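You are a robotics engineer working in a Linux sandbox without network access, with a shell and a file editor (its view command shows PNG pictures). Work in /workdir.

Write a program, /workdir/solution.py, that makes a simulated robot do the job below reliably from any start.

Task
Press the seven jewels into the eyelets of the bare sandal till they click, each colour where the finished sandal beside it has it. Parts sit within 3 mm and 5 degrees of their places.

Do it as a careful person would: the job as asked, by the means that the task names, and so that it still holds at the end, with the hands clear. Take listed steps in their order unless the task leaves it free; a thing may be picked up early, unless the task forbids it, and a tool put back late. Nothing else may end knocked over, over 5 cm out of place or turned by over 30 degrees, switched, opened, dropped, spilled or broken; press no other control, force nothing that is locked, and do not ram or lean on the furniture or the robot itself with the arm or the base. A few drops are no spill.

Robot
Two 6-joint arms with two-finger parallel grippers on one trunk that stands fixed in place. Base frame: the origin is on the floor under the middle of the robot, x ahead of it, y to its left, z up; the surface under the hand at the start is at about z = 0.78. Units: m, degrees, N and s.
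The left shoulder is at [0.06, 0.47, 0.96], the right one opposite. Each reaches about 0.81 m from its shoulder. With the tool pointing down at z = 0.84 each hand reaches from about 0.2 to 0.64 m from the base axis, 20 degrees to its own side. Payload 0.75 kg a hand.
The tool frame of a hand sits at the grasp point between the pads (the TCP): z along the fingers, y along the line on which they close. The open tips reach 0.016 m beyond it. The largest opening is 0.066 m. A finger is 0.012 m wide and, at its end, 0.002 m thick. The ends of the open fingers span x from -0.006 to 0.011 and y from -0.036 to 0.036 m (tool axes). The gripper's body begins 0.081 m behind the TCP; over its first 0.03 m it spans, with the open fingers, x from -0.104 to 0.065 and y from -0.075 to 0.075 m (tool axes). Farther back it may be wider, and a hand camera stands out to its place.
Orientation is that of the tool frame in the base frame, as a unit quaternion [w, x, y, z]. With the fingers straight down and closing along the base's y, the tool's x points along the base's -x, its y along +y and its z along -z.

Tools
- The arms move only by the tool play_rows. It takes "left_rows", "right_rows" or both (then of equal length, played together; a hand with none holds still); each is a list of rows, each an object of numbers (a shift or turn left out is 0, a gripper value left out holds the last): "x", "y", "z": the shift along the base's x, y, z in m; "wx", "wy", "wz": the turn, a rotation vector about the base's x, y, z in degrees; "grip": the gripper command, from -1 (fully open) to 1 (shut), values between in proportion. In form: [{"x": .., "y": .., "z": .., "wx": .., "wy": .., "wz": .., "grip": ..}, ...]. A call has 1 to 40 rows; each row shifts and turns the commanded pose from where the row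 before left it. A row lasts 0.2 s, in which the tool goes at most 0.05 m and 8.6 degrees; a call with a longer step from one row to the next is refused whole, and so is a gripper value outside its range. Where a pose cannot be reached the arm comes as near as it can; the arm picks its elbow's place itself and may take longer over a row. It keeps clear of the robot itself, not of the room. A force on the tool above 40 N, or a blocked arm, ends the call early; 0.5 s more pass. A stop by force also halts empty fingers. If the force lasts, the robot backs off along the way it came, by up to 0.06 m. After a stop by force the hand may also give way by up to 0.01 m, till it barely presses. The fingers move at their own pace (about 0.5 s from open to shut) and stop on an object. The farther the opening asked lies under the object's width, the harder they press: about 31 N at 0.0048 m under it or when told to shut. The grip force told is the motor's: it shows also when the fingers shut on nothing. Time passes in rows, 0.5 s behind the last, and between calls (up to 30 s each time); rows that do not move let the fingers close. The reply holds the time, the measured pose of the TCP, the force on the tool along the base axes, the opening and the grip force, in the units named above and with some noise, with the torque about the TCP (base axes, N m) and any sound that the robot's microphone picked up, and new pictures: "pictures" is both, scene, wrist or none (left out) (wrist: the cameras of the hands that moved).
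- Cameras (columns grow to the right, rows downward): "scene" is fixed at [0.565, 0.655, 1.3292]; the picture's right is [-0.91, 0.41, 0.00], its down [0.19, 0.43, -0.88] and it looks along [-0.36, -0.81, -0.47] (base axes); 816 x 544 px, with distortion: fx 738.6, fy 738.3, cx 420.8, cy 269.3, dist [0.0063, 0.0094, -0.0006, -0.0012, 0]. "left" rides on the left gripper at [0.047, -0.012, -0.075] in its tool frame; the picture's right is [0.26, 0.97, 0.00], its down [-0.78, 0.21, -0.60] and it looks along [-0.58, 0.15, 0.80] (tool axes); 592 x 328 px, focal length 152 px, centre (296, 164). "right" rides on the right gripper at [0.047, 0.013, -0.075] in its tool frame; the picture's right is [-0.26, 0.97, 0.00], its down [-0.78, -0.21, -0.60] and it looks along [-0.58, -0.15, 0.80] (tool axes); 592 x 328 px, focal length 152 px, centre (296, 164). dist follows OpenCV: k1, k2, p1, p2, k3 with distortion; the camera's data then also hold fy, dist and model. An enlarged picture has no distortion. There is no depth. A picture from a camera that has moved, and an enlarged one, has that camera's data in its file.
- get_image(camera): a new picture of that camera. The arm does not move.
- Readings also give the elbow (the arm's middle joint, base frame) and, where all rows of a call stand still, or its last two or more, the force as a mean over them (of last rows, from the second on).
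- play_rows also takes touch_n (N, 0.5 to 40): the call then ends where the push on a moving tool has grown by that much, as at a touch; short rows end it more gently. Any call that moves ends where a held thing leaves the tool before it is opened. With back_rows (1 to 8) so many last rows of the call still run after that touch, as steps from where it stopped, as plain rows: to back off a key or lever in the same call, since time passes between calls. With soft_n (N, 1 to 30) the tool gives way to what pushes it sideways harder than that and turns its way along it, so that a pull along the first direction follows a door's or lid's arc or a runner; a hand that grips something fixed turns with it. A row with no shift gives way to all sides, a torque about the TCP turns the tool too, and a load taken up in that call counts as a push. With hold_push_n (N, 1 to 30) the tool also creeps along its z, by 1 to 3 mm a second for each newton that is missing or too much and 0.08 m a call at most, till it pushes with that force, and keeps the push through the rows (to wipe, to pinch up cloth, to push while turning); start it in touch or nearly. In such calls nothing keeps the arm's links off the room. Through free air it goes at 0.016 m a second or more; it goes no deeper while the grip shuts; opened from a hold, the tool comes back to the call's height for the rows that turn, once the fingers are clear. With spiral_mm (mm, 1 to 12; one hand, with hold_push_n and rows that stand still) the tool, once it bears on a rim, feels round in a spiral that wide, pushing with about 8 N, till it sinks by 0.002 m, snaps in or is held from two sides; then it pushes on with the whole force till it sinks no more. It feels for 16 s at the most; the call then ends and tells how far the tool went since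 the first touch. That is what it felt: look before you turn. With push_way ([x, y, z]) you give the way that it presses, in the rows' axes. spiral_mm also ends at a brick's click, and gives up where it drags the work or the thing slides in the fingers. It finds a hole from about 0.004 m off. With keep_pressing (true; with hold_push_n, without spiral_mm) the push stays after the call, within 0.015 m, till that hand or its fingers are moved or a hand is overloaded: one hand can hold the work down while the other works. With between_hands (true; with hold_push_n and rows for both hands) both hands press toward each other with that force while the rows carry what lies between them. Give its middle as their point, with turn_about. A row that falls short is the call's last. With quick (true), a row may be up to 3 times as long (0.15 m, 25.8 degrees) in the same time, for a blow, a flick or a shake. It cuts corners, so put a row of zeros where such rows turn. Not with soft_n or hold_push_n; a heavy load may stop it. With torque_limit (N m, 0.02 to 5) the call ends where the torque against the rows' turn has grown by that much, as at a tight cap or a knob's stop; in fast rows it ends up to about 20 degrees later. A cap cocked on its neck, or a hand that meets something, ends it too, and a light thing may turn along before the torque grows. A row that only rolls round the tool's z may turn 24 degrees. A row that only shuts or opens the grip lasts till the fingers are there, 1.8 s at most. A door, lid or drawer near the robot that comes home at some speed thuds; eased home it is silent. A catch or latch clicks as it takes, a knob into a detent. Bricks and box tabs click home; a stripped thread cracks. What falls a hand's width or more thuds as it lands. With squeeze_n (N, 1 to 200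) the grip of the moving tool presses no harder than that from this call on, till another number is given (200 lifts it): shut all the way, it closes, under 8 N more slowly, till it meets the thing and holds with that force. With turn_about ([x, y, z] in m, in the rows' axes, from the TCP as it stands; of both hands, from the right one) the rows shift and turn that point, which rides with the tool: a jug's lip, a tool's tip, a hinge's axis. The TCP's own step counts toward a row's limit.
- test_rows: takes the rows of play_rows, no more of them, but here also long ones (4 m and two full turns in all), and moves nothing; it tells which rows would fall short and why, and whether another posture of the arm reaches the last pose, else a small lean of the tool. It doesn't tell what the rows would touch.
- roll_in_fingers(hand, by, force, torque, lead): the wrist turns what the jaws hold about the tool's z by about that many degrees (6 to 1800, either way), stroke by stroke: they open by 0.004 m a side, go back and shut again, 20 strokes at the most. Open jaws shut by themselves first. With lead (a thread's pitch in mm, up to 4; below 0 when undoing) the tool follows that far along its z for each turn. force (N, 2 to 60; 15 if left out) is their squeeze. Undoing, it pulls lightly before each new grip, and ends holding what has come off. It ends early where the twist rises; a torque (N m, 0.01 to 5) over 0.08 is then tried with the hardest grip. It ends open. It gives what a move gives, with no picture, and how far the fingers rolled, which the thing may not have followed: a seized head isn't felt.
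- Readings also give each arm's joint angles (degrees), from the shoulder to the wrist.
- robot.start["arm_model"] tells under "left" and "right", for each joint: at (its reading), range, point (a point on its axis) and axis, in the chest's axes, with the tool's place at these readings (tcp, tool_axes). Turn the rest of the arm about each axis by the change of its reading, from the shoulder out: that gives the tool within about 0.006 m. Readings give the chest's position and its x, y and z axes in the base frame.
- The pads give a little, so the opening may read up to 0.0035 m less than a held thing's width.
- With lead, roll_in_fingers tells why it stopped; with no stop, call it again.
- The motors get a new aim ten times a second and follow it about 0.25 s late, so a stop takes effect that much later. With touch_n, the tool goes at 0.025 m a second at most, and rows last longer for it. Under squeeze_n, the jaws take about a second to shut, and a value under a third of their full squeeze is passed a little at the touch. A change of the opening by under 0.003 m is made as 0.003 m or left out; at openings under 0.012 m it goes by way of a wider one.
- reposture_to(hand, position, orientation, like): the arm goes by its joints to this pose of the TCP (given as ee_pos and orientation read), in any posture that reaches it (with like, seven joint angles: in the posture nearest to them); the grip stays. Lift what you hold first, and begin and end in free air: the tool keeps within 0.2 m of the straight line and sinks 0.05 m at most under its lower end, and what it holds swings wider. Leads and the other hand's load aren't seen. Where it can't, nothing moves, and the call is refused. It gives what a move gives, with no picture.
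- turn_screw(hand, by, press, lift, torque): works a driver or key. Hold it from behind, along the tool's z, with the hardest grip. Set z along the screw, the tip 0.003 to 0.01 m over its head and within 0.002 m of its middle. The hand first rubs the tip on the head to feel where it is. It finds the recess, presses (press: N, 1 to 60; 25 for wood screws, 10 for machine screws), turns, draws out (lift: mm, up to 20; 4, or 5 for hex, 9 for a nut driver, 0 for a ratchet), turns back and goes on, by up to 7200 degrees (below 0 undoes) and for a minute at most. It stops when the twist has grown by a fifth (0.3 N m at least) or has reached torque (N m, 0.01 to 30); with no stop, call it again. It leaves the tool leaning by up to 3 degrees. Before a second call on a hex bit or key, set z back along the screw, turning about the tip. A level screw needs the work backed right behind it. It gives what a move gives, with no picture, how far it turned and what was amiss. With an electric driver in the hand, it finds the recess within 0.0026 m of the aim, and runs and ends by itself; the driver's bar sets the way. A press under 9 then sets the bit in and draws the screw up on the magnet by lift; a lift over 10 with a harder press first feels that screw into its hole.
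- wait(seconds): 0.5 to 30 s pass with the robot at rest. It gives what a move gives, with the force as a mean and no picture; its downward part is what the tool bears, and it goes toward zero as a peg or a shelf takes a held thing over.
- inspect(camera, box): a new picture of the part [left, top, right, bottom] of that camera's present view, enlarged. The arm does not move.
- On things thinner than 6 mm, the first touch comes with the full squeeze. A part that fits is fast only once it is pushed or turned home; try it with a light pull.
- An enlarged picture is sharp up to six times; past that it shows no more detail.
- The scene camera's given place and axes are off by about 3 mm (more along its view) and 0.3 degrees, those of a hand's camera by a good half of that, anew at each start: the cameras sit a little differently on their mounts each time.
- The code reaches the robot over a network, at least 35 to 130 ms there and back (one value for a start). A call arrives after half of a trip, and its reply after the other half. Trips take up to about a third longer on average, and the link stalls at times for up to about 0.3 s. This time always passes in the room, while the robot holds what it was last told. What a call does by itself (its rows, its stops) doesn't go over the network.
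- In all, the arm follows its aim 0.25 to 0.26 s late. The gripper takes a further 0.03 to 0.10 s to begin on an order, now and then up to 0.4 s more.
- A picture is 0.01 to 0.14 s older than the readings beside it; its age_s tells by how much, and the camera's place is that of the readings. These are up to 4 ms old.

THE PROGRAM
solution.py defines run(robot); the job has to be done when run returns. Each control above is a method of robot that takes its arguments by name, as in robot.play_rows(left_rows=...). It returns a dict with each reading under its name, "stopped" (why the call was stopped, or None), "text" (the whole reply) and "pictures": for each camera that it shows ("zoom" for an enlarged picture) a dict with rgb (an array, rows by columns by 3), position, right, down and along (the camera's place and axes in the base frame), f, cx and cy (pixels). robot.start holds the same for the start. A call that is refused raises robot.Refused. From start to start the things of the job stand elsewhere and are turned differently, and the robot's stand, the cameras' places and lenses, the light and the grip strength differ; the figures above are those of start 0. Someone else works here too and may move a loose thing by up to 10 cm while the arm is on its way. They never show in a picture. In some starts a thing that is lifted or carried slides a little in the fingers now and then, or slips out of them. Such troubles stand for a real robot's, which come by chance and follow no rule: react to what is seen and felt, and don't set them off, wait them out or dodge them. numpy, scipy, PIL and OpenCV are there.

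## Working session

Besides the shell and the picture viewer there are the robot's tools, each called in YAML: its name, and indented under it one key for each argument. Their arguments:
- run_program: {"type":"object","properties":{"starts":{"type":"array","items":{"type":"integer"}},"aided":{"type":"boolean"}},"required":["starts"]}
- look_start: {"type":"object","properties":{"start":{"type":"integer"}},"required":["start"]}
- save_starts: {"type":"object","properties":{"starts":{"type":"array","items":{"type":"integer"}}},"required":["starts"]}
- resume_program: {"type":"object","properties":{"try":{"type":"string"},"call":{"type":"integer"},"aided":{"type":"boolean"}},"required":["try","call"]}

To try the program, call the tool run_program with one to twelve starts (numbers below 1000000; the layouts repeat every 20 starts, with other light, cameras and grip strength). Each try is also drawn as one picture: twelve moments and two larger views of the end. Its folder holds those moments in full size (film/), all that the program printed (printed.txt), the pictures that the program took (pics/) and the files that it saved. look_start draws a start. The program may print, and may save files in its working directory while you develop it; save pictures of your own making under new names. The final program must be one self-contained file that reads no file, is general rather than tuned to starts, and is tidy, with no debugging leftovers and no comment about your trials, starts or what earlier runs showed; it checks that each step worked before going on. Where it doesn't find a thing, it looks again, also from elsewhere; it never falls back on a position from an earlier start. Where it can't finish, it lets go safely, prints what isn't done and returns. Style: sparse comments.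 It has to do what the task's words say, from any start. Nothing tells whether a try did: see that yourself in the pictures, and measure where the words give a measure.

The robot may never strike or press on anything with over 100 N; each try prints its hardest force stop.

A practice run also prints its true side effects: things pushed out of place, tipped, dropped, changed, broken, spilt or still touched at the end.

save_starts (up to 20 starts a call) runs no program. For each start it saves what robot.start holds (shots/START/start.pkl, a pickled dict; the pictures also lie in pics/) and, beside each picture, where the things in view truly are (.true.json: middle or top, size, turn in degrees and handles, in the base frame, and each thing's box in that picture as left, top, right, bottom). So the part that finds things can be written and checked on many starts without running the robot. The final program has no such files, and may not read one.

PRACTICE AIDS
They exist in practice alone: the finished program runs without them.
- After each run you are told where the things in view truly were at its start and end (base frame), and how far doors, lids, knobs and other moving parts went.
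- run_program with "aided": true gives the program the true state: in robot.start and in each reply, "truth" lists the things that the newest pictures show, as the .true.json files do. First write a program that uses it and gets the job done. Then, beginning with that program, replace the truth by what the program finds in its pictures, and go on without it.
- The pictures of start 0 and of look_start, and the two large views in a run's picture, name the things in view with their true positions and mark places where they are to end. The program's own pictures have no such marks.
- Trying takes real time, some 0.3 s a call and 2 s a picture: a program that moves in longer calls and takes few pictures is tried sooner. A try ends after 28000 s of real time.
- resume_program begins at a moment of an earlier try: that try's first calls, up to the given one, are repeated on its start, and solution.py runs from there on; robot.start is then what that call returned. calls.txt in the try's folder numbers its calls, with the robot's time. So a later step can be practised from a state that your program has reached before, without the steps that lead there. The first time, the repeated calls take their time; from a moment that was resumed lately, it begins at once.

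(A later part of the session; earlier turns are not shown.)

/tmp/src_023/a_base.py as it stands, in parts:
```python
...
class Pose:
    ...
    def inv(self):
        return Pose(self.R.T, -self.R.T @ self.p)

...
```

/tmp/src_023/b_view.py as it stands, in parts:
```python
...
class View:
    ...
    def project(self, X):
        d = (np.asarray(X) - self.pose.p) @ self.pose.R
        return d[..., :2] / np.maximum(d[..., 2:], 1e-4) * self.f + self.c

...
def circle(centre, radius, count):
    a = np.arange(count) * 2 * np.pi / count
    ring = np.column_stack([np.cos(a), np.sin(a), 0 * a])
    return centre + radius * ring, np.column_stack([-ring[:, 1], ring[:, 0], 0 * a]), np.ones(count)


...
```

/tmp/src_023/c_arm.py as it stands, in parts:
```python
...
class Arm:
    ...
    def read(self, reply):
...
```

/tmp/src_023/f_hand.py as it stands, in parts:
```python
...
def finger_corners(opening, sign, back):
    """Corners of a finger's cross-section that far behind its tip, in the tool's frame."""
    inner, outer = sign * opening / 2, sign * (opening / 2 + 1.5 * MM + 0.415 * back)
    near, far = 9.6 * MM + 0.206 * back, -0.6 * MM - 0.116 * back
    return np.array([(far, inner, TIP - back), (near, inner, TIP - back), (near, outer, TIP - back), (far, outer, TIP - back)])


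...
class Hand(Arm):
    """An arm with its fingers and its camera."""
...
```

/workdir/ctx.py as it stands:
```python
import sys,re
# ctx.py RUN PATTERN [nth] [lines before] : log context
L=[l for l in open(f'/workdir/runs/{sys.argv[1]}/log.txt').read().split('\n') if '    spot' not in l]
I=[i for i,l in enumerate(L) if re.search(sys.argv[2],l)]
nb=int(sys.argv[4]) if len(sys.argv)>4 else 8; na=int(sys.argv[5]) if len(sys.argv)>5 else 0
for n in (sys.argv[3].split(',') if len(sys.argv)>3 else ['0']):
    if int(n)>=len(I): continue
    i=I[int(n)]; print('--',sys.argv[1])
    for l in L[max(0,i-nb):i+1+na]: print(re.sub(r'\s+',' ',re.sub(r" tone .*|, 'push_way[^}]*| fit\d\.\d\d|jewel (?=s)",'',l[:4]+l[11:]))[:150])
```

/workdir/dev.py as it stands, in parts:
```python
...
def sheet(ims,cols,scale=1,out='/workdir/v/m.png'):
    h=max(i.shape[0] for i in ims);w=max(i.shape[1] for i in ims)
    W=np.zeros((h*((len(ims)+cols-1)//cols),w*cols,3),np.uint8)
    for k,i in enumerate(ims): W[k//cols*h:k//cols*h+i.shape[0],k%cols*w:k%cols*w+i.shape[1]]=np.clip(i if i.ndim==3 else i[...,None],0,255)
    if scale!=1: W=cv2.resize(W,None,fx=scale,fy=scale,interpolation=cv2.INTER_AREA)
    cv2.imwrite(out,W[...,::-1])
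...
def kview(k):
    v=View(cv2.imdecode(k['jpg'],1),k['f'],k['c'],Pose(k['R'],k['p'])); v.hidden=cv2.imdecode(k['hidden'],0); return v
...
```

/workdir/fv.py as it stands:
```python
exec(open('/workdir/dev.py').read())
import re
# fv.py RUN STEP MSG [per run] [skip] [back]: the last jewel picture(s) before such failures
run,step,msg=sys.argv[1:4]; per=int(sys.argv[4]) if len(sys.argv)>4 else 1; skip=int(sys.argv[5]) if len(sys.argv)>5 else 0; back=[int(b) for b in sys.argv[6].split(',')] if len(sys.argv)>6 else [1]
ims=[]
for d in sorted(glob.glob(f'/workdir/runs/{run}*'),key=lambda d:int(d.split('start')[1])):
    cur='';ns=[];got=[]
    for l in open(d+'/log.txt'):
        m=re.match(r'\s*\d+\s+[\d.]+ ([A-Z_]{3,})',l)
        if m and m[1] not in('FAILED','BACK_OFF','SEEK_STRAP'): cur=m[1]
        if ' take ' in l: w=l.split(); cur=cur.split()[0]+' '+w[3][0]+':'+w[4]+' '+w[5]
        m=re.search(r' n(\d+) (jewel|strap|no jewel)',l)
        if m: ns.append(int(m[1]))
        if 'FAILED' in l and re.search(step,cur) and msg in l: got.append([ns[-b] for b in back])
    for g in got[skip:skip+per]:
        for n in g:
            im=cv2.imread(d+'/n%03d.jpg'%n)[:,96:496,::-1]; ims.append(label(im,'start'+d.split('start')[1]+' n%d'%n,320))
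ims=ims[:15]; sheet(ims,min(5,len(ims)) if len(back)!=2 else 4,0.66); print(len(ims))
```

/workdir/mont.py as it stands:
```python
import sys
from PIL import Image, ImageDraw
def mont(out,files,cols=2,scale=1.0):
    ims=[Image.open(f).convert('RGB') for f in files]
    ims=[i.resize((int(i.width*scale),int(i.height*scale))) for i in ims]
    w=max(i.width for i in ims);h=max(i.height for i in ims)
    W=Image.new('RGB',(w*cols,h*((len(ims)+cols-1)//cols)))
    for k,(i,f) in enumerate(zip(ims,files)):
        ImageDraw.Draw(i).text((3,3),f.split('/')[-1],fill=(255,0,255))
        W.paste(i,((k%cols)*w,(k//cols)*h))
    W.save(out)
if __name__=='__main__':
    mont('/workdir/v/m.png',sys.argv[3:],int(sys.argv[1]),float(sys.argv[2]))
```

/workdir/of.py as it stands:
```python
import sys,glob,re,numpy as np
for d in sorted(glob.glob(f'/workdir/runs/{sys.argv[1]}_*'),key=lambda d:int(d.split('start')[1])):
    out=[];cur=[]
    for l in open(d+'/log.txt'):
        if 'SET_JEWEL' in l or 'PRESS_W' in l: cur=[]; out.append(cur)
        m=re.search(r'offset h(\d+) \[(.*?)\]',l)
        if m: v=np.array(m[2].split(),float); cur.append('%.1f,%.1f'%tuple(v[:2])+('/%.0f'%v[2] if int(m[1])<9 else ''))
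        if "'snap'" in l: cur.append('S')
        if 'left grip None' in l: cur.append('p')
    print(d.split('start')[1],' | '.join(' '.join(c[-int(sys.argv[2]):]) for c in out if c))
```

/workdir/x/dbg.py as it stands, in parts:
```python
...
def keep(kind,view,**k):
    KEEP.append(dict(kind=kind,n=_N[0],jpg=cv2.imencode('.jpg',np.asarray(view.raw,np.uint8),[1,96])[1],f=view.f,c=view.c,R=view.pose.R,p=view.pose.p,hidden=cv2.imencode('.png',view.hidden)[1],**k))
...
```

View /workdir/v/m.png

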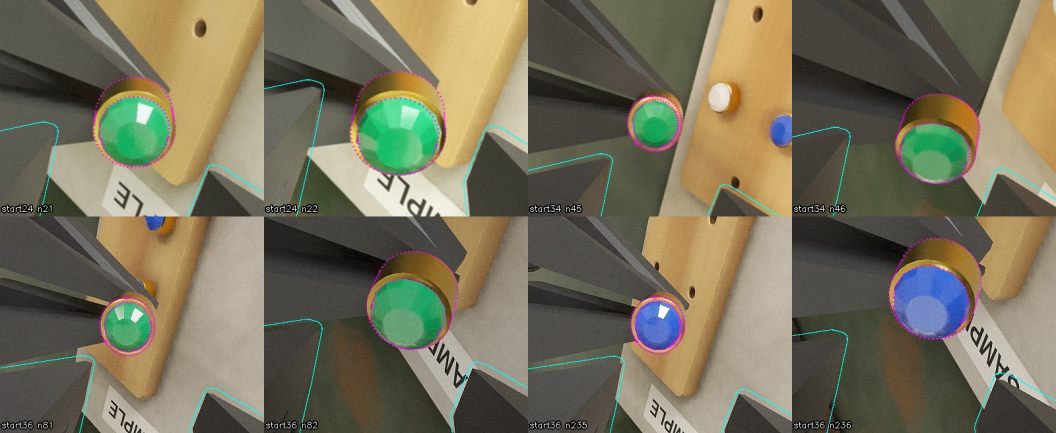

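```bash
cd /workdir && python3 ctx.py 023_start26 "FAILED the sandal" 0,1,2 6 0; python3 ctx.py 023_start21 "FAILED the right arm" 0,1 9 0; python3 ctx.py 023_start24 "FAILED the right arm" 0 9 0;  python3 ctx.py 023_start24 "FAILED the fingers did not" 0,1,2 8 0; python3 fv.py 023_start26 SET_JEWEL "sandal is not" 3 0 2,1
```

```text
-- 023_start26
 217 offset h25 [-1.6 1.6 24.7] F [ 0.2 -0.7 4.5] held [ 3.1 -0.2 14.7]
 219 n83 strap s0.25 [373.7 172.3 851.4] [0.7 0.73 3.46] oxoooxo
 219 support 0.65
 219 offset h11 [-0.3 0.5 10.6] F [-2.4 2.4 2.7] held [ 3.1 -0.3 14.8]
 221 n84 strap s0.14 [374.2 172.7 850.8] [0.62 0.8 3.31] oxoooxo
 221 support 0.37
 221 FAILED the sandal is not where it was
-- 023_start26
 226 n87 s0.92 at [345.6 169. 915.6] tilt 2 local [ 2.4 0.3 16.1] [ 0.01 0.03 -1. ]
 228 n88 strap s0.51 [371.5 173.8 851. ] [0.33 0.4 2.92] oxoooxo
 228 support 0.99
 228 offset h25 [-0.2 -0.2 27.3] F [ 2.7 -2.1 4. ] held [ 3. -0.1 14.8]
 230 n89 strap s0.04 [371.9 174. 851.4] [0.33 0.4 2.92] oxoooxo
 230 support 0.09
 230 FAILED the sandal is not where it was
-- 023_start26
 235 n92 s0.93 at [343.5 171.4 915.4] tilt 1 local [ 2.4 0.3 16. ] [ 0.01 0.03 -1. ]
 237 n93 strap s0.38 [371.8 173.9 850.8] [0.18 0.59 2.81] oxoooxo
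 237 support 0.99
 237 offset h25 [-1.9 0.4 25.8] F [ 1.2 -1.2 4.1] held [ 3. -0.1 14.7]
 239 n94 strap s0.18 [372.2 173.6 851.3] [0.29 1.09 3.04] oxoooxo
 239 support 0.49
 239 FAILED the sandal is not where it was
-- 023_start21
 656 n233 s0.55 at [ 388.1 -188.7 808.6] tilt 7 local [ 7.2 1.3 14.2] [-0.67 0.07 -0.74]
 656 misfit 0.84 
 657 right grip 1 {'squeeze_n': 6} w 15.3 F [-6.38 -3.56 4.61] [ 393.5 -191.7 822.9]
 658 right grip 1 {'squeeze_n': 200} w 14.6 F [-3.33 -2.72 5.32] [ 393.5 -191.7 822.9]
 660 LAY right
 661 n234 s0.92 at [ 390.7 -189.3 832.2] tilt 1 local [ 9.2 -0.3 11.8] [-0.75 0.03 -0.66]
 661 spot [ 371.7 -353.8 788. ]
 661 laying cost 54 tooltilt 31 jeweltilt 80
 666 !! play_rows {'stopped': 'stopped in row 10 (right hand): the force on the tool passed its limit at 40 N (the readings are from after the stop); 
 666 FAILED the right arm was stopped (stopped in row 10 (right hand): the force on the tool passed its limit at 40 N (the readings are from after the
-- 023_start21
 778 n275 s0.88 at [409.3 -84.1 796.8] tilt 93 local [18.3 0.1 19.9] [ 0.98 -0.01 0.22]
 780 n276 s0.87 at [408.9 -84.4 796.8] tilt 93 local [16.7 0.8 13.3] [ 0.98 -0.01 0.22]
 780 misfit 0.43 
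 781 gap 2.2
 783 n277 s0.87 at [409.6 -83.2 796.1] tilt 94 local [14.4 0.7 13.9] [ 0.97 -0.02 0.24]
 783 gap 0.0
 784 right grip 1 {'squeeze_n': 6} w 4.4 F [-3.8 -4.63 2.46] [394.4 -88.3 807.1]
 785 right grip 1 {'squeeze_n': 200} w 4.4 F [-3.18 -4.3 2.36] [394.4 -88.2 807. ]
 787 !! play_rows {'stopped': 'stopped in row 5 (right hand): the held thing left the tool; the commanded pose is now the measured one'}
 787 FAILED the right arm was stopped (stopped in row 5 (right hand): the held thing left the tool; the commanded pose is now the measured one)
-- 023_start24
 906 misfit 0.55 
 907 gap 3.3
 909 n319 s0.85 at [ 439.8 -175.7 787.4] tilt 122 local [17.5 0.6 13.8] [0.98 0.01 0.22]
 909 gap 3.1
 911 n320 s0.83 at [ 440.9 -175. 787.7] tilt 122 local [15. 1.7 13.1] [ 0.97 -0.01 0.23]
 911 gap 0.5
 912 right grip 1 {'squeeze_n': 6} w 4.6 F [-1.7 -0.53 3.66] [ 432. -172.6 805. ]
 913 right grip 1 {'squeeze_n': 200} w 4.6 F [-1.06 -0.46 3.24] [ 432. -172.6 804.9]
 915 !! play_rows {'stopped': 'stopped in row 5 (right hand): the held thing left the tool; the commanded pose is now the measured one'}
 915 FAILED the right arm was stopped (stopped in row 5 (right hand): the held thing left the tool; the commanded pose is now the measured one)
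-- 023_start24
 547 n192 s0.84 at [ 411.9 -177.8 788.1] tilt 122 local [19.4 0.3 22. ] [ 0.9 -0.01 0.45]
 549 n193 s0.67 at [ 411.7 -178.1 787. ] tilt 121 local [16.9 -0.6 18. ] [ 0.91 -0.01 0.42]
 549 misfit 0.75 
 550 gap 3.4
 552 n194 s0.12 at [ 414.2 -168.2 793.7] tilt 148 local [21.9 -1.3 8.5] [ 0.57 -0.21 0.8 ]
 553 n195 s0.77 at [ 414. -166.2 789.2] tilt 180 local [24.3 -1.8 12.7] [ 0.09 -0.02 1. ]
 553 gap -5.6
 554 right grip 1 {'squeeze_n': 6} w 0.0 F [-4.48 -4.17 1.81] [ 412.2 -188.8 804.1]
 555 FAILED the fingers did not close on the jewel
-- 023_start24
 734 misfit 1.17 
 736 n260 s0.73 at [ 413.2 -229.1 786.6] tilt 117 local [17.4 -1.5 18.6] [0.93 0.01 0.36]
 736 misfit 1.09 
 737 gap 4.1
 739 n261 s0.18 at [ 414.4 -221.6 789.7] tilt 98 local [21.8 -1.7 12.6] [ 1. -0.01 0.04]
 740 n262 s0.74 at [ 414.7 -220.7 788.1] tilt 180 local [22.8 -1.6 14.1] [ 0.1 -0.02 0.99]
 740 gap -4.3
 741 right grip 1 {'squeeze_n': 6} w 0.0 F [-4.17 -2.71 2.58] [ 414. -241.5 804.8]
 742 FAILED the fingers did not close on the jewel
-- 023_start24
 839 misfit 0.11 
 840 gap 2.9
 842 n295 s0.82 at [ 410.2 -227.6 785.9] tilt 123 local [16.8 0.9 11.5] [0.97 0.06 0.22]
 842 gap 2.0
 844 n296 s0.14 at [ 407.6 -232.4 771.2] tilt 154 local [15.2 -0.1 27.6] [ 0.71 -0.07 0.7 ]
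 845 n297 s0.82 at [ 411.8 -218.2 785.7] tilt 178 local [24.1 1.9 9.1] [ 0.32 -0.03 0.95]
 845 gap -5.8
 846 right grip 1 {'squeeze_n': 6} w 0.0 F [ 7.26 6. -3.8 ] [ 407.9 -235.9 802.5]
 847 FAILED the fingers did not close on the jewel
6
```

View /workdir/v/m.png

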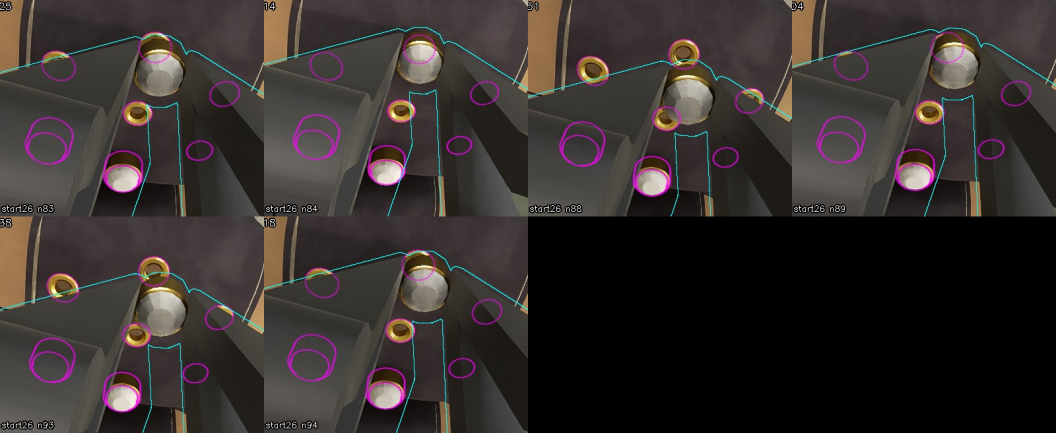

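```bash
cd /workdir && cat > t8.py <<'EOF'
exec(open('dev.py').read())
K={k['n']:k for k in pickle.load(open('runs/023_start26/keep.pkl','rb')) if 'n' in k}
S=pickle.load(open('shots/6/start.pkl','rb'))
class Rb: pass
r=Rb(); r.start=S; L=Hand(r,'left',[])
L2=open('runs/023_start26/log.txt').read().split('\n'); print([l for l in L2 if 'calib' in l])
v=kview(K[89]); 
c=np.array(re.findall(r'-?\d+\.?\d*',[l for l in L2 if 'calib' in l][0].split('[')[1]),float)*1e-3 if (re:=__import__('re')) else 0
mount=Pose(p=-c)*L.given
tool=v.pose*mount.inv()
im=np.clip(v.raw*1.8,0,255).astype(np.uint8); im=cv2.resize(im,None,fx=2,fy=2,interpolation=cv2.INTER_CUBIC)
for sign in(-1,1):
    for back in (0,5,10,15,20,30,40,50):
        C=finger_corners(0.0156,sign,back*1e-3)
        for j,col in ((0,(255,0,0)),(1,(0,255,0)),(2,(0,128,255))):
            for fl in ((0,2,4,6) if j==1 else (0,)):
                u=v.project(tool(C[j]+[0,sign*fl*1e-3,0]))*2
                cv2.circle(im,(int(u[0]),int(u[1])),3 if fl==0 else 2,col if fl==0 else (255,255,0),-1)
sheet([im],1,1)
EOF
python3 t8.py
```

```text
['   3    4.3   calib 0.73 [-2.2  1.8  1.3]', '   6    7.9   calib 0.83 [-1.7  1.4  0.8]']
```

View /workdir/v/m.png

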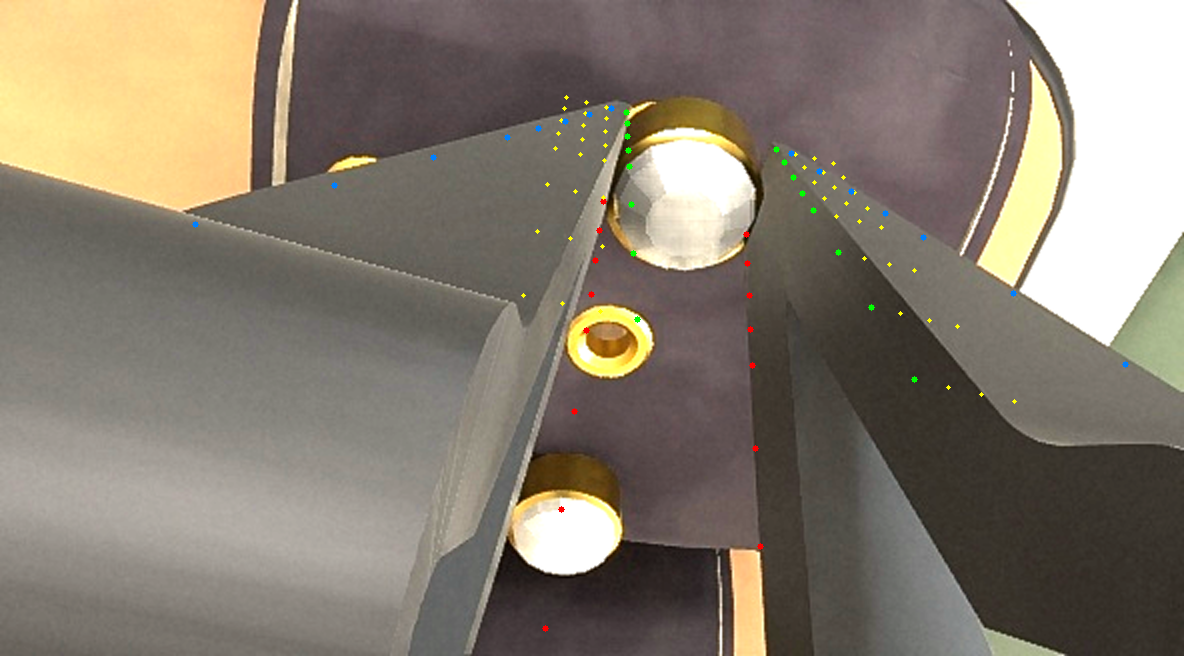

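```bash
cd /workdir && python3 ctx.py 023_start21 "FAILED the right arm" 0,1 0 14 | grep -v "lean\|board" | cut -c1-120; python3 ctx.py 023_start24 "FAILED the right arm" 0 0 10 | grep -v "lean\|board"| cut -c1-120; grep -n "" runs/023_start21/calls.txt | sed -n '664,668p;786,788p' | cut -c1-700; python3 ly.py 023
```

```text
-- 023_start21
 666 FAILED the right arm was stopped (stopped in row 10 (right hand): the force on the tool passed its limit at 40 N (t
 666 BACK_OFF
 667 LAY right
 668 n235 s0.95 at [ 354.8 -345.9 826.4] tilt 80 local [ 9.3 -0.2 11.9] [-0.74 0.03 -0.67]
 668 spot [ 371.7 -353.8 788. ]
 668 laying cost 56 tooltilt 32 jeweltilt 80
 675 touched [2. 0.3 3.9] F [ 2.5 2. -1.1]
 678 FETCH
 682 n237 survey [ 370.6 -191.3 795. ]
 682 PICK right
 685 n238 s0.84 at [ 371.7 -368. 783.8] tilt 88 local [-20.3 -0.2 128. ] [ 0.55 -0.83 -0.04]
 686 plan cost 11 tight 0 walls []
-- 023_start21
 787 FAILED the right arm was stopped (stopped in row 5 (right hand): the held thing left the tool; the commanded pose i
 787 BACK_OFF
 788 FETCH
 792 n279 survey [ 373.3 -191.5 795. ]
 792 PICK right
 795 n280 s0.78 at [397.3 -86.3 790.8] tilt 157 local [-26.9 2. 112.7] [-0.38 0. 0.92]
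 796 plan cost 78 tight 0 walls []
 797 take right pin 123 skew 0 open 15 tilt 36 want [16.5 0. 18.1] q [ 37. 51. 64. 33. 83. -136.]
 800 n282 s0.82 at [389. -82.9 797.4] tilt 178 local [10.7 -2.9 56.2] [0.55 0.13 0.83]
 801 plan cost 130 tight 0 walls []
 802 take right cup 132 skew -0 open 24 tilt 46 want [ 3.5 0. 11.8] q [ 66. 45. 83. -53. 64. 120.]
 805 n283 s0.83 at [401.4 -85. 803.4] tilt 179 local [-1.7 4.8 46. ] [0.71 0.02 0.7 ]
-- 023_start24
 915 FAILED the right arm was stopped (stopped in row 5 (right hand): the held thing left the tool; the commanded pose i
 915 BACK_OFF
 916 FETCH
 920 n322 survey [412.3 -79.1 795. ]
 920 PICK right
 923 n323 s0.82 at [ 431.5 -170.8 790.7] tilt 180 local [-27.8 -0.2 117.4] [-0.01 -0. 1. ]
 924 plan cost 137 tight 0 walls []
 925 take right cup 138 skew -0 open 24 tilt 42 want [ 3.5 0. 12. ] q [ 26. 55. 60. 32. 93. -135.]
664:664 1102.4 s play_rows
665:665 1104.4 s play_rows
666:666 1107.0 s play_rows
667:667 1109.0 s play_rows
668:668 1109.1 s inspect
786:786 1303.1 s play_rows
787:787 1305.0 s play_rows
788:788 1307.0 s play_rows
19 r:cup90(t93) lay90>94@6 | r:cup90(t90) lay90>89@7 | r:cup-42(t0) lay70>46@13 | r:cup48(t50) lay85>81@14
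21 r:cup-42(t0) lay75>150@17 | r:cup-42(t0) lay75>47@11 | r:cup48(t47) lay80>86@6 | r:cup-42(t0) lay80>81@18 | r:cup-42(t0) lay80>75@18 | r:cup-42(t0) lay80>75@18 | r:cup132(t178) lay105>86@6
24 r:cup138(t180) lay110>180@14 | r:cup138(t180) lay115>151@20 | r:cup138(t180) lay115>114@10 | r:cup-42(t0) lay75>88@9 | r:cup138(t180) lay115>117@15 | r:cup138(t180) lay115>180@9 | r:cup138(t180) lay115>116@15 | r:cup138(t180) lay115>156@2 | r:cup138(t180) lay115>116@15 | r:cup120(t122) lay95>82@3
26 r:cup-42(t0) lay75>84@27 | r:cup138(t180) lay110>91@21 | r:pin137(t180) lay110>93@15
27 r:cup90(t90) lay90>91@8 | r:cup48(t48) lay90>96@13 | r:cup96(t89) lay90>85@7
30 r:cup120(t121) lay95>89@12 | r:cup-42(t0) lay75>48@20 | r:cup48(t51) lay80>91@7 | r:pin165(t148) lay120>147@7 | r:cup-132(t148) lay90>93@23
31 r:cup114(t91) lay90>84@7 | r:cup-42(t0) lay75>79@10 | r:cup72(t89) lay90>93@9 | r:cup138(t180) lay115>152@10 | r:pin137(t180) lay115>83@10
33 r:cup138(t180) lay115>86@4 | r:cup-48(t5) lay80>79@17
34 r:cup-36(t3) lay75>89@5 | r:cup-36(t3) lay70>81@10 | r:cup-42(t2) lay80>86@4 | r:cup30(t0) lay80>80@9
35 r:cup138(t180) lay110>81@4 | r:cup-42(t0) lay80>86@5
36 r:cup-42(t0) lay75>83@17 | r:cup138(t180) lay110>86@13 | r:cup-42(t0) lay75>78@18 | r:cup-104(t97) lay90>90@6 | l:cup0(t51) lay90>92@8
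37 r:cup84(t87) lay90>78@6 | r:cup84(t92) lay90>90@5 | r:cup84(t89) lay90>90@7 | r:cup114(t92) lay90>80@2
```

```bash
cd /workdir && cat > pt.py <<'EOF'
import glob,re,sys,collections
T=collections.defaultdict(collections.Counter)
for d in sum([glob.glob(f'runs/{r}_*') for r in sys.argv[1:]],[]):
    L=open(d+'/log.txt').read().split('\n'); tilt=0
    for i,l in enumerate(L):
        m=re.search(r'jewel s.* tilt (\d+)',l)
        if m: tilt=int(m[1])
        if ' take ' in l and 'left cup 0 ' not in l:
            w=l.split(); res='replan'
            for x in L[i+1:]:
                if ' take ' in x and 'left cup 0 ' not in x: break
                if 'FAILED' in x: res=x.split('FAILED')[1][:32]; break
                if 'take left cup 0' in x or ' LAY' in x: res='ok'; break
            T[(w[4],min((0,50,90,122,144,180),key=lambda t:abs(t-tilt)))][res]+=1
for k in sorted(T): print(k,dict(T[k]))
EOF
python3 pt.py 019 022 023; python3 of.py 023 14 | cut -c1-700 | head -12
```

```text
('cup', 0) {'ok': 37, 'replan': 51, ' it is not clear how the jewel l': 22}
('cup', 50) {'ok': 12, " something is in the fingers' wa": 1}
('cup', 90) {'ok': 34, " something is in the fingers' wa": 7, ' the right arm was stopped (stop': 2, ' the fingers did not close on th': 1, ' the fingers do not get round th': 2, ' the jewel is not where it was': 1}
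('cup', 122) {'ok': 2}
('cup', 144) {' the jewel is not where it was': 4, ' the right arm was stopped (stop': 1, 'ok': 3}
('cup', 180) {' the jewel is not where it was': 6, 'ok': 14, ' the fingers do not get round th': 1}
('pin', 90) {'ok': 196, ' the fingers did not close on th': 7, ' the left arm was stopped (stopp': 1, " something is in the fingers' wa": 18, ' the jewel is not where it was': 12, ' the right arm was stopped (stop': 5, ' the jewel lies otherwise than i': 1, ' the fingers do not get round th': 1}
('pin', 122) {' the fingers did not close on th': 3, ' the right arm was stopped (stop': 1}
('pin', 144) {'ok': 5, ' the jewel is not where it was': 3, ' the jewel lies otherwise than i': 2, " something is in the fingers' wa": 1, ' the fingers did not close on th': 2, ' the right arm was stopped (stop': 1, 'replan': 1}
('pin', 180) {'ok': 19, ' the left arm was stopped (stopp': 1, ' the jewel is not where it was': 4}
19 -1.1,1.3 -0.7,-0.0 0.2,0.9 1.6,1.3 -1.6,-0.5 -0.5,-2.5 -0.6,0.1 0.5,0.1/1 p S p | -0.7,1.4 -1.3,0.4 -1.3,0.5 -0.1,-0.9 0.1,0.4 -0.4,0.1/3 p S p | -1.7,-0.2 -0.9,1.6 0.5,0.4 0.2,0.5/0 p S p | -1.3,-0.5 -0.4,0.2 -0.0,-0.5/1 S p | -1.1,1.6 -2.8,0.2 0.9,-0.4 -1.5,0.7 0.9,0.7 -1.9,1.1 -0.2,-1.9 -0.6,-1.6 -1.3,-0.0 0.4,0.1/0 p S p
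21 -1.0,0.5 -0.2,0.6 -0.5,1.5 0.1,-1.2 -0.2,0.2 0.0,-1.0/3 p S p | -0.4,-0.3 -0.5,0.5 0.5,-0.4 0.9,-1.2/7 | -0.5,0.6 0.3,1.5 -0.1,1.4 -0.4,0.9 0.6,-0.7 -1.2,0.5 -1.0,0.0 -0.0,-0.2/3 p S p | -1.9,1.4 -0.7,-0.6 1.7,1.1 -0.0,-0.1 0.7,0.0/0 p p S p | 0.3,-0.1 0.9,-0.8 -0.2,0.6 -0.6,0.5/2 S p | -0.7,-0.2 0.3,-0.5 -0.1,-0.5/3 S p | -1.2,1.7 -1.6,0.6 -0.6,0.6 0.9,-1.2 0.5,0.1 -0.6,-0.4/2 S p | 0.2,0.5 -0.5,1.0 -0.9,0.4 0.8,0.2 0.9,-0.4 -0.7,-0.2 0.5,-0.1/1 p S p
24 -1.8,0.8 -1.3,0.9 -1.0,0.3 1.1,-1.2 1.2,-0.7 0.3,0.4 0.1,0.1/1 p p S p | -1.6,1.0 -0.9,0.5 0.6,-0.0 -0.2,-0.5/2 p p S p | -1.7,1.0 0.1,0.2 0.1,-0.4/3 p p S p | -0.2,-0.7 -0.2,0.3 -0.3,-1.1/4 p p p | -0.2,1.3 -0.7,-0.5/8 -0.4,0.6/4 0.6,-0.2/1 p S p | -0.5,0.3 -0.6,0.9 -0.8,-1.6 -1.1,-0.5 -0.4,0.4 0.5,-0.2/3 p p S p | -0.9,-0.1 -0.5,-0.4 -0.9,2.1 -0.8,1.9 -0.1,-1.1 0.5,-0.2 -0.6,0.4/2 p p p S | -1.1,0.4 -1.4,-0.3 0.2,1.4 0.0,0.0 -0.3,-0.5/2 p p S p
26 -0.6,0.6 -0.8,0.0 -0.7,0.4 1.2,-0.8 0.6,-1.2 -0.8,-0.3 0.2,-0.2/2 p S p | -2.1,0.1 -0.3,0.8 -0.2,0.7 0.2,-0.2 0.6,0.2/0 p S p | -1.6,1.6 -0.3,0.5 | -0.2,-0.2 | -1.9,0.4 | -3.2,0.1 0.5,0.8 0.0,-0.9 1.4,0.2 0.4,0.1 0.6,-0.7/2 p S p | -0.7,-0.1 -0.9,0.2 -1.3,-0.0 0.7,-0.6 -1.7,0.9 1.0,0.9 1.2,-0.2 0.5,-0.3 0.1,-0.3/1 p S p | -1.0,0.8 0.4,-0.0 -0.3,-1.0/4 S p | 0.1,0.4 -0.1,-0.7 -0.8,1.1 -0.9,1.1 -0.7,0.4 0.9,-0.7/1 S p | -0.6,-1.5 -1.0,-0.1 -0.6,1.1 -0.9,0.8 -1.6,0.3 0.8,-0.7 0.0,0.1 0.5,-0.2/1 p S p
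27 -2.6,2.2 -1.2,-0.9 -0.1,0.5 -0.2,-0.9/4 S p | -0.9,0.6 0.7,-0.1 -0.1,-0.5 0.3,-0.5/3 S p | -0.6,-0.7 1.3,0.5 0.4,1.2 -2.1,-0.0 -2.0,-0.4 0.8,-1.6 0.1,-0.1 0.2,-0.3/3 S p | -2.5,0.2 0.9,1.6 -0.9,-0.2 -0.1,-0.5 -0.4,-0.1/2 S p | 0.1,0.9 0.3,0.8 -0.7,-1.0 -0.1,-1.7 -0.0,-0.5 1.0,-0.4/1 p S p | -1.2,0.8 0.1,0.7 -0.6,-0.4 0.3,-0.1/1 p S p | -1.1,2.0 -0.2,-0.0 S 0.5,-0.6/3
30 -1.2,-0.7 -0.1,-2.0 2.3,0.5 1.0,0.4 1.5,0.3 -1.7,0.1 -1.7,-0.1 -0.6,-0.9 0.2,-0.5/2 S p | -2.7,1.7 -0.5,0.1 -0.4,-0.5/2 p S p | -2.4,-0.6 0.9,-0.9 -0.3,-0.0 -0.3,0.6/0 p S p | -1.6,0.3 -0.0,-1.7 -1.0,2.2 -0.2,0.9 1.3,-0.7 -0.8,1.0 0.3,0.1 -0.4,-0.5/2 S p | -2.2,-0.1 0.5,-0.4 -0.9,1.1 0.7,-0.5 0.6,0.2 -0.5,0.1/2 S p | -0.6,0.6 0.4,-0.7 -2.4,1.5 -0.6,1.0 -0.3,0.6 0.4,0.9/2 p S p | -0.8,-1.5 -1.1,1.0 -0.8,0.1 1.9,-0.5 0.9,0.3 -0.4,0.4/0 p S p
31 -2.1,-0.1 -0.1,1.7 0.3,0.5 0.2,-0.9/3 S p | -1.7,-0.7 -1.3,-0.1 0.5,-0.1 0.8,-0.3/2 S p | -2.7,-0.5 1.2,-0.1 -0.3,0.9 -0.9,0.5 0.3,-1.2 0.4,-0.6 -0.1,-0.0/3 S p | -0.6,-0.9 -1.4,0.4 0.8,-0.0 0.9,0.1 -0.8,0.3 0.3,-1.0/4 S p | -0.7,0.6 -0.9,0.8 -0.5,-0.1 0.4,0.0/1 p S p | -0.8,0.2 -0.2,0.1 0.3,-0.5/1 p S p | -2.2,-0.5 -0.8,0.3 -0.2,0.5 -0.2,-0.8/3 S p
33 -1.5,1.0 0.4,-0.4 0.9,-0.1/0 S p | -0.1,1.6 0.0,-0.5 0.1,-1.0/4 S p | -0.3,-0.5 -1.2,1.4 -1.1,0.9 0.4,-0.7 0.4,-0.2 0.2,-0.5/3 S p | -0.6,1.1 -1.5,1.7 0.7,-1.9 1.9,-1.0 -0.1,0.9 -0.9,-0.3/4 S p | -0.8,0.9 1.9,0.2 0.9,-1.1 0.3,-0.4 -0.1,-0.7/2 S p | 1.4,2.1 -1.7,-1.0 0.2,0.1 -0.1,0.4/2 S p | -0.1,0.4 0.7,0.4 -0.8,0.0 -0.0,0.6 0.4,0.4/2 p S p
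34 -2.0,0.0 -1.0,-0.3 -0.3,0.3 0.3,-1.2/3 S p | -0.3,1.1 -1.5,0.9 -0.1,0.0 1.0,-0.2/-0 p S p | -2.8,0.4 -1.3,1.0 -0.8,0.2 1.5,-0.9 0.6,0.1 0.6,-0.3/2 p S p | -0.4,-0.2 -0.0,0.9 0.4,0.1 0.8,0.2/-0 S p | -0.7,1.4 -1.1,0.7 0.3,-0.4 0.8,-0.4/2 S p | -0.9,1.0 0.1,-0.9 -1.4,0.9 -1.0,0.9 -1.1,-0.0 0.7,-0.5 0.3,-0.2/3 p p | -0.4,0.9 -0.7,-0.3/5 0.3,-1.3/5 -0.5,0.3/6 1.1,-0.5/2 p S p | -1.3,0.2 0.7,1.3 -1.5,-0.2 -0.2,0.1 0.3,-0.6/2 p p p | -1.9,1.5 -0.9,0.6/6 1.0,-0.1/6 -0.1,0.8/6 -1.3,0.4/0 p S p
35 -0.7,1.6 -0.6,0.9 0.9,-1.0 -0.3,-0.6 0.7,-0.3/2 S p | 0.3,1.2 -0.9,0.7 1.0,-1.3 0.5,-1.7 -0.6,0.9 -1.0,0.6 0.2,1.2 -0.1,0.3 -0.1,-1.1/2 p S p | -1.1,0.7 -0.5,1.2 2.2,-1.8 -0.8,0.1 1.3,-0.4/4 p S p | -0.7,0.0 -0.9,1.3 -0.2,2.0 -0.6,1.0 -0.9,0.9 0.3,0.6 2.7,-2.4/7 | -0.9,1.1 0.4,1.6 2.1,-0.7 -0.0,0.4 0.2,0.6/2 p S p | -1.2,0.3 0.7,-0.2 0.4,-0.6 0.2,-0.8 -0.5,0.6 0.1,1.3/-0 p S p | -3.2,3.4 0.1,0.7 0.2,-1.3 0.3,-0.7 0.1,0.2 -1.7,-0.5/4 S p | -2.2,0.8 -1.1,-0.5 0.3,-1.7 1.0,0.4 1.9,-0.0 0.8,-0.2 -0.6,-0.6/4 S p
36 0.2,2.0 -0.8,-0.3 -0.3,0.8 0.5,-0.2 0.9,-1.6/6 | -1.2,1.5 1.2,0.0 1.1,0.2 -1.0,0.6 -0.3,0.4 0.2,-0.3/2 S p | -0.8,1.4 -1.0,-0.3 0.8,-0.6 0.1,1.0 -0.1,-0.8 -0.2,-0.8/3 S p | -0.7,-0.2 -0.5,0.6 -0.6,0.8 -0.3,0.1 -0.3,-0.5/3 S p | 1.2,-0.4 -0.9,-0.0 -0.2,0.8 -0.6,-0.4 0.4,-0.7/2 p S p | 1.4,0.7 -2.0,-0.3 0.8,1.2 1.1,-0.1 -1.3,1.8 0.7,0.2 0.2,-0.3/2 S p | -1.4,0.8 0.3,0.2 0.1,-0.5/2 S p | 0.7,1.5 0.2,-0.1 -0.2,-0.1/1 S p
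37 -2.5,0.3 -1.5,1.1 1.1,-0.6 -0.6,0.5 -0.1,0.4/1 p S p | -0.2,0.3 -1.2,-0.4 -0.3,0.5 0.1,-0.6/4 S p | -1.6,0.8 -0.8,-0.2 1.3,-0.8 1.5,-1.1 -1.3,0.5 0.7,0.8 -0.1,1.0 -0.7,-0.3/3 S p | -1.3,0.7 -0.5,1.6 -0.5,0.8 -0.1,-0.2 -0.2,-0.2/3 S p | -0.7,1.0 -0.6,1.3 1.9,-0.2 0.3,0.7 0.3,-0.2/2 S p | 0.8,-0.0 -1.3,0.4 -0.1,-0.1 0.5,-0.1/1 p S p | -0.8,-2.3 0.2,1.8 -0.0,2.3 -0.5,-0.8 -0.3,-0.3 -0.2,0.7/1 p S p
```

```bash
cd /workdir && python3 ctx.py 023_start26 "FAILED the jewel is not" 0 7 0;python3 ctx.py 023_start26 "FAILED the fingers do not" 0 12 0; python3 ctx.py 023_start31 "FAILED the jewel is not" 0 7 0; python3 ctx.py 023_start21 "FAILED the jewel is not" 0 5 0; python3 fv.py 023 "PICK" "jewel is not where" 2 0 3,2
```

```text
-- 023_start26
 344 PICK right
 347 n136 s0.78 at [ 520.3 -174.4 798.8] tilt 180 local [-30.8 9.5 104.1] [-0.02 0. 1. ]
 348 n137 board s0.59 [458.5 46.6 793.4] [-0.18 0.79 -4.72]
 348 plan cost 135 tight 0 walls [(20, 4)]
 349 take right cup 138 skew -0 open 24 tilt 42 want [ 3.5 0. 12. ] q [ 18. 54. 62. 43. 76. -113.]
 352 n138 s0.34 at [ 536.5 -169.3 784.9] tilt 142 local [ 21.9 -15.5 62.1] [0.92 0.32 0.23]
 353 n139 s0.35 at [ 504.2 -167.7 785.8] tilt 37 local [ 9.7 12.7 71.6] [-0.92 -0.31 -0.24]
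 353 FAILED the jewel is not where it was
-- 023_start26
 593 n226 s0.53 at [ 529.7 -113.7 796.3] tilt 155 local [ 5.9 -0.3 9.5] [0.92 0. 0.39]
 593 misfit 3.10 
 595 n227 s0.78 at [ 524.4 -106.9 797.4] tilt 173 local [7.8 3.8 9.6] [0.39 0.03 0.92]
 595 misfit 2.80 
 597 n228 s0.65 at [ 530.3 -116. 795.2] tilt 179 local [ 0.9 -4.1 14.5] [ 0.61 -0.05 0.79]
 597 misfit 2.50 
 599 n229 s0.55 at [ 528.2 -116. 796.8] tilt 154 local [ 2.4 -2.3 11.6] [0.91 0.02 0.41]
 599 misfit 2.98 
 601 n230 s0.77 at [ 524.7 -111.1 797.2] tilt 173 local [7.3 3.1 9.8] [ 0.39 -0. 0.92]
 601 misfit 2.43 
 603 n231 s0.65 at [ 529.7 -117.9 795.1] tilt 179 local [ 0.5 -4.6 14.8] [ 0.6 -0.01 0.8 ]
 603 misfit 2.78 
 603 FAILED the fingers do not get round the jewel
-- 023_start31
 645 n247 s0.74 at [ 433.9 -178.5 780.7] tilt 174 local [ 6.9 -1.5 27.5] [ 0.67 -0.01 0.74]
 647 n248 s0.68 at [ 433.9 -178.8 780.9] tilt 173 local [ 7.2 -1. 31.1] [ 0.68 -0.01 0.73]
 649 n249 s0.69 at [ 434.2 -178.4 781. ] tilt 174 local [ 4.9 -2.4 19. ] [ 0.65 -0.01 0.76]
 651 n250 s0.65 at [ 434. -178.4 780.9] tilt 173 local [ 5.1 -0.9 13.4] [0.68 0.01 0.74]
 651 misfit 1.61 
 653 n251 s0.50 at [ 434.1 -178.4 780.9] tilt 173 local [ 4.8 0. 11.4] [0.67 0.01 0.74]
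 654 n252 s0.36 at [ 434.1 -178.4 781. ] tilt 173 local [ 4.8 0. 11.2] [0.67 0.01 0.74]
 654 FAILED the jewel is not where it was
-- 023_start21
 756 n266 board s0.61 [391. -1.9 794.2] [-0.73 1.07 0.5 ]
 756 plan cost 77 tight 0 walls []
 757 take right cup 84 skew 0 open 24 tilt 8 want [ 3.5 0. 11. ] q [ 40. 50. 62. 8. 66. -70.]
 760 n267 s-0.20 at [488.8 -97.2 774.1] tilt 72 local [ 20.5 -19.9 64.4] [ 0.9 -0.05 -0.43]
 761 n268 s-0.16 at [444.7 -75.3 804.1] tilt 84 local [-17.1 16.1 39.4] [ 0.23 -0.96 -0.14]
 761 FAILED the jewel is not where it was
15
```

View /workdir/v/m.png

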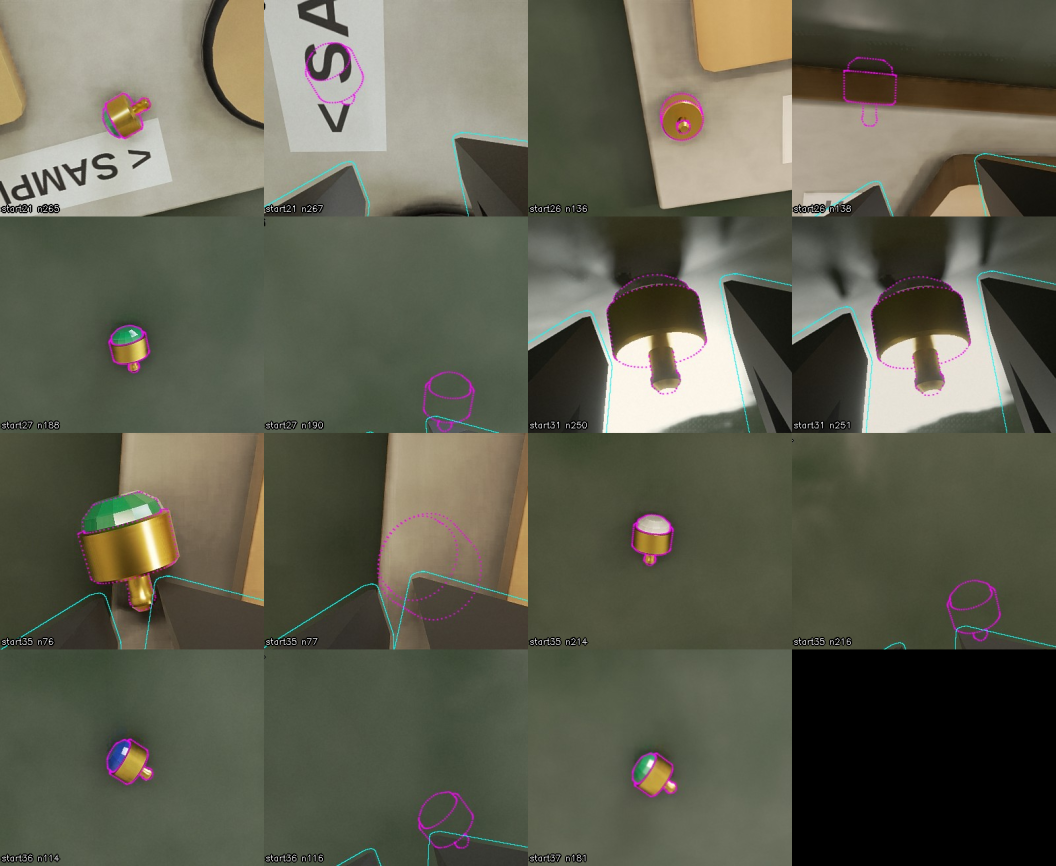

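```bash
cd /workdir && python3 mont.py 4 0.55 runs/023_start26/n22[1-8].jpg; grep " n22[0-9] \| n23[01] " runs/023_start26/log.txt | sed 's/ tone.*//; s/  */ /g' | cut -c1-130; grep " n25[012] " runs/023_start31/log.txt | sed 's/ tone.*//; s/  */ /g' | cut -c1-130
```

```text
 580 893.8 n220 jewel s0.77 fit0.78 at [ 524.2 -105.7 795.6] tilt 180 local [-24.6 6.7 109.4] [ 0.11 -0.08 0.99]
 581 893.8 n221 board s0.71 [453.6 44.9 792.8] [-0.03 1.02 -4.58]
 585 901.0 n222 jewel s0.67 fit0.69 at [ 534.5 -117.6 794.1] tilt 176 local [ 2.6 -11.6 62.2] [0.71 0.02 0.7 ]
 587 903.8 n223 jewel s0.73 fit0.74 at [ 532.2 -113.8 794.8] tilt 179 local [ 7.6 4.3 29.1] [ 0.61 -0.03 0.79]
 589 905.9 n224 jewel s0.66 fit0.66 at [ 533.5 -115.7 795.6] tilt 179 local [ 5.4 0.3 30.9] [0.69 0.01 0.73]
 591 908.5 n225 jewel s0.63 fit0.64 at [ 532.8 -114.4 795.6] tilt 179 local [ 5.2 -0.7 19.5] [ 0.67 -0. 0.74]
 593 910.8 n226 jewel s0.53 fit0.56 at [ 529.7 -113.7 796.3] tilt 155 local [ 5.9 -0.3 9.5] [0.92 0. 0.39]
 595 913.7 n227 jewel s0.78 fit0.80 at [ 524.4 -106.9 797.4] tilt 173 local [7.8 3.8 9.6] [0.39 0.03 0.92]
 597 916.3 n228 jewel s0.65 fit0.66 at [ 530.3 -116. 795.2] tilt 179 local [ 0.9 -4.1 14.5] [ 0.61 -0.05 0.79]
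 599 918.6 n229 jewel s0.55 fit0.58 at [ 528.2 -116. 796.8] tilt 154 local [ 2.4 -2.3 11.6] [0.91 0.02 0.41]
 601 921.4 n230 jewel s0.77 fit0.78 at [ 524.7 -111.1 797.2] tilt 173 local [7.3 3.1 9.8] [ 0.39 -0. 0.92]
 603 923.9 n231 jewel s0.65 fit0.66 at [ 529.7 -117.9 795.1] tilt 179 local [ 0.5 -4.6 14.8] [ 0.6 -0.01 0.8 ]
 651 978.0 n250 jewel s0.65 fit0.75 at [ 434. -178.4 780.9] tilt 173 local [ 5.1 -0.9 13.4] [0.68 0.01 0.74]
 653 979.8 n251 jewel s0.50 fit0.75 at [ 434.1 -178.4 780.9] tilt 173 local [ 4.8 0. 11.4] [0.67 0.01 0.74]
 654 979.8 n252 jewel s0.36 fit0.74 at [ 434.1 -178.4 781. ] tilt 173 local [ 4.8 0. 11.2] [0.67 0.01 0.74]
```

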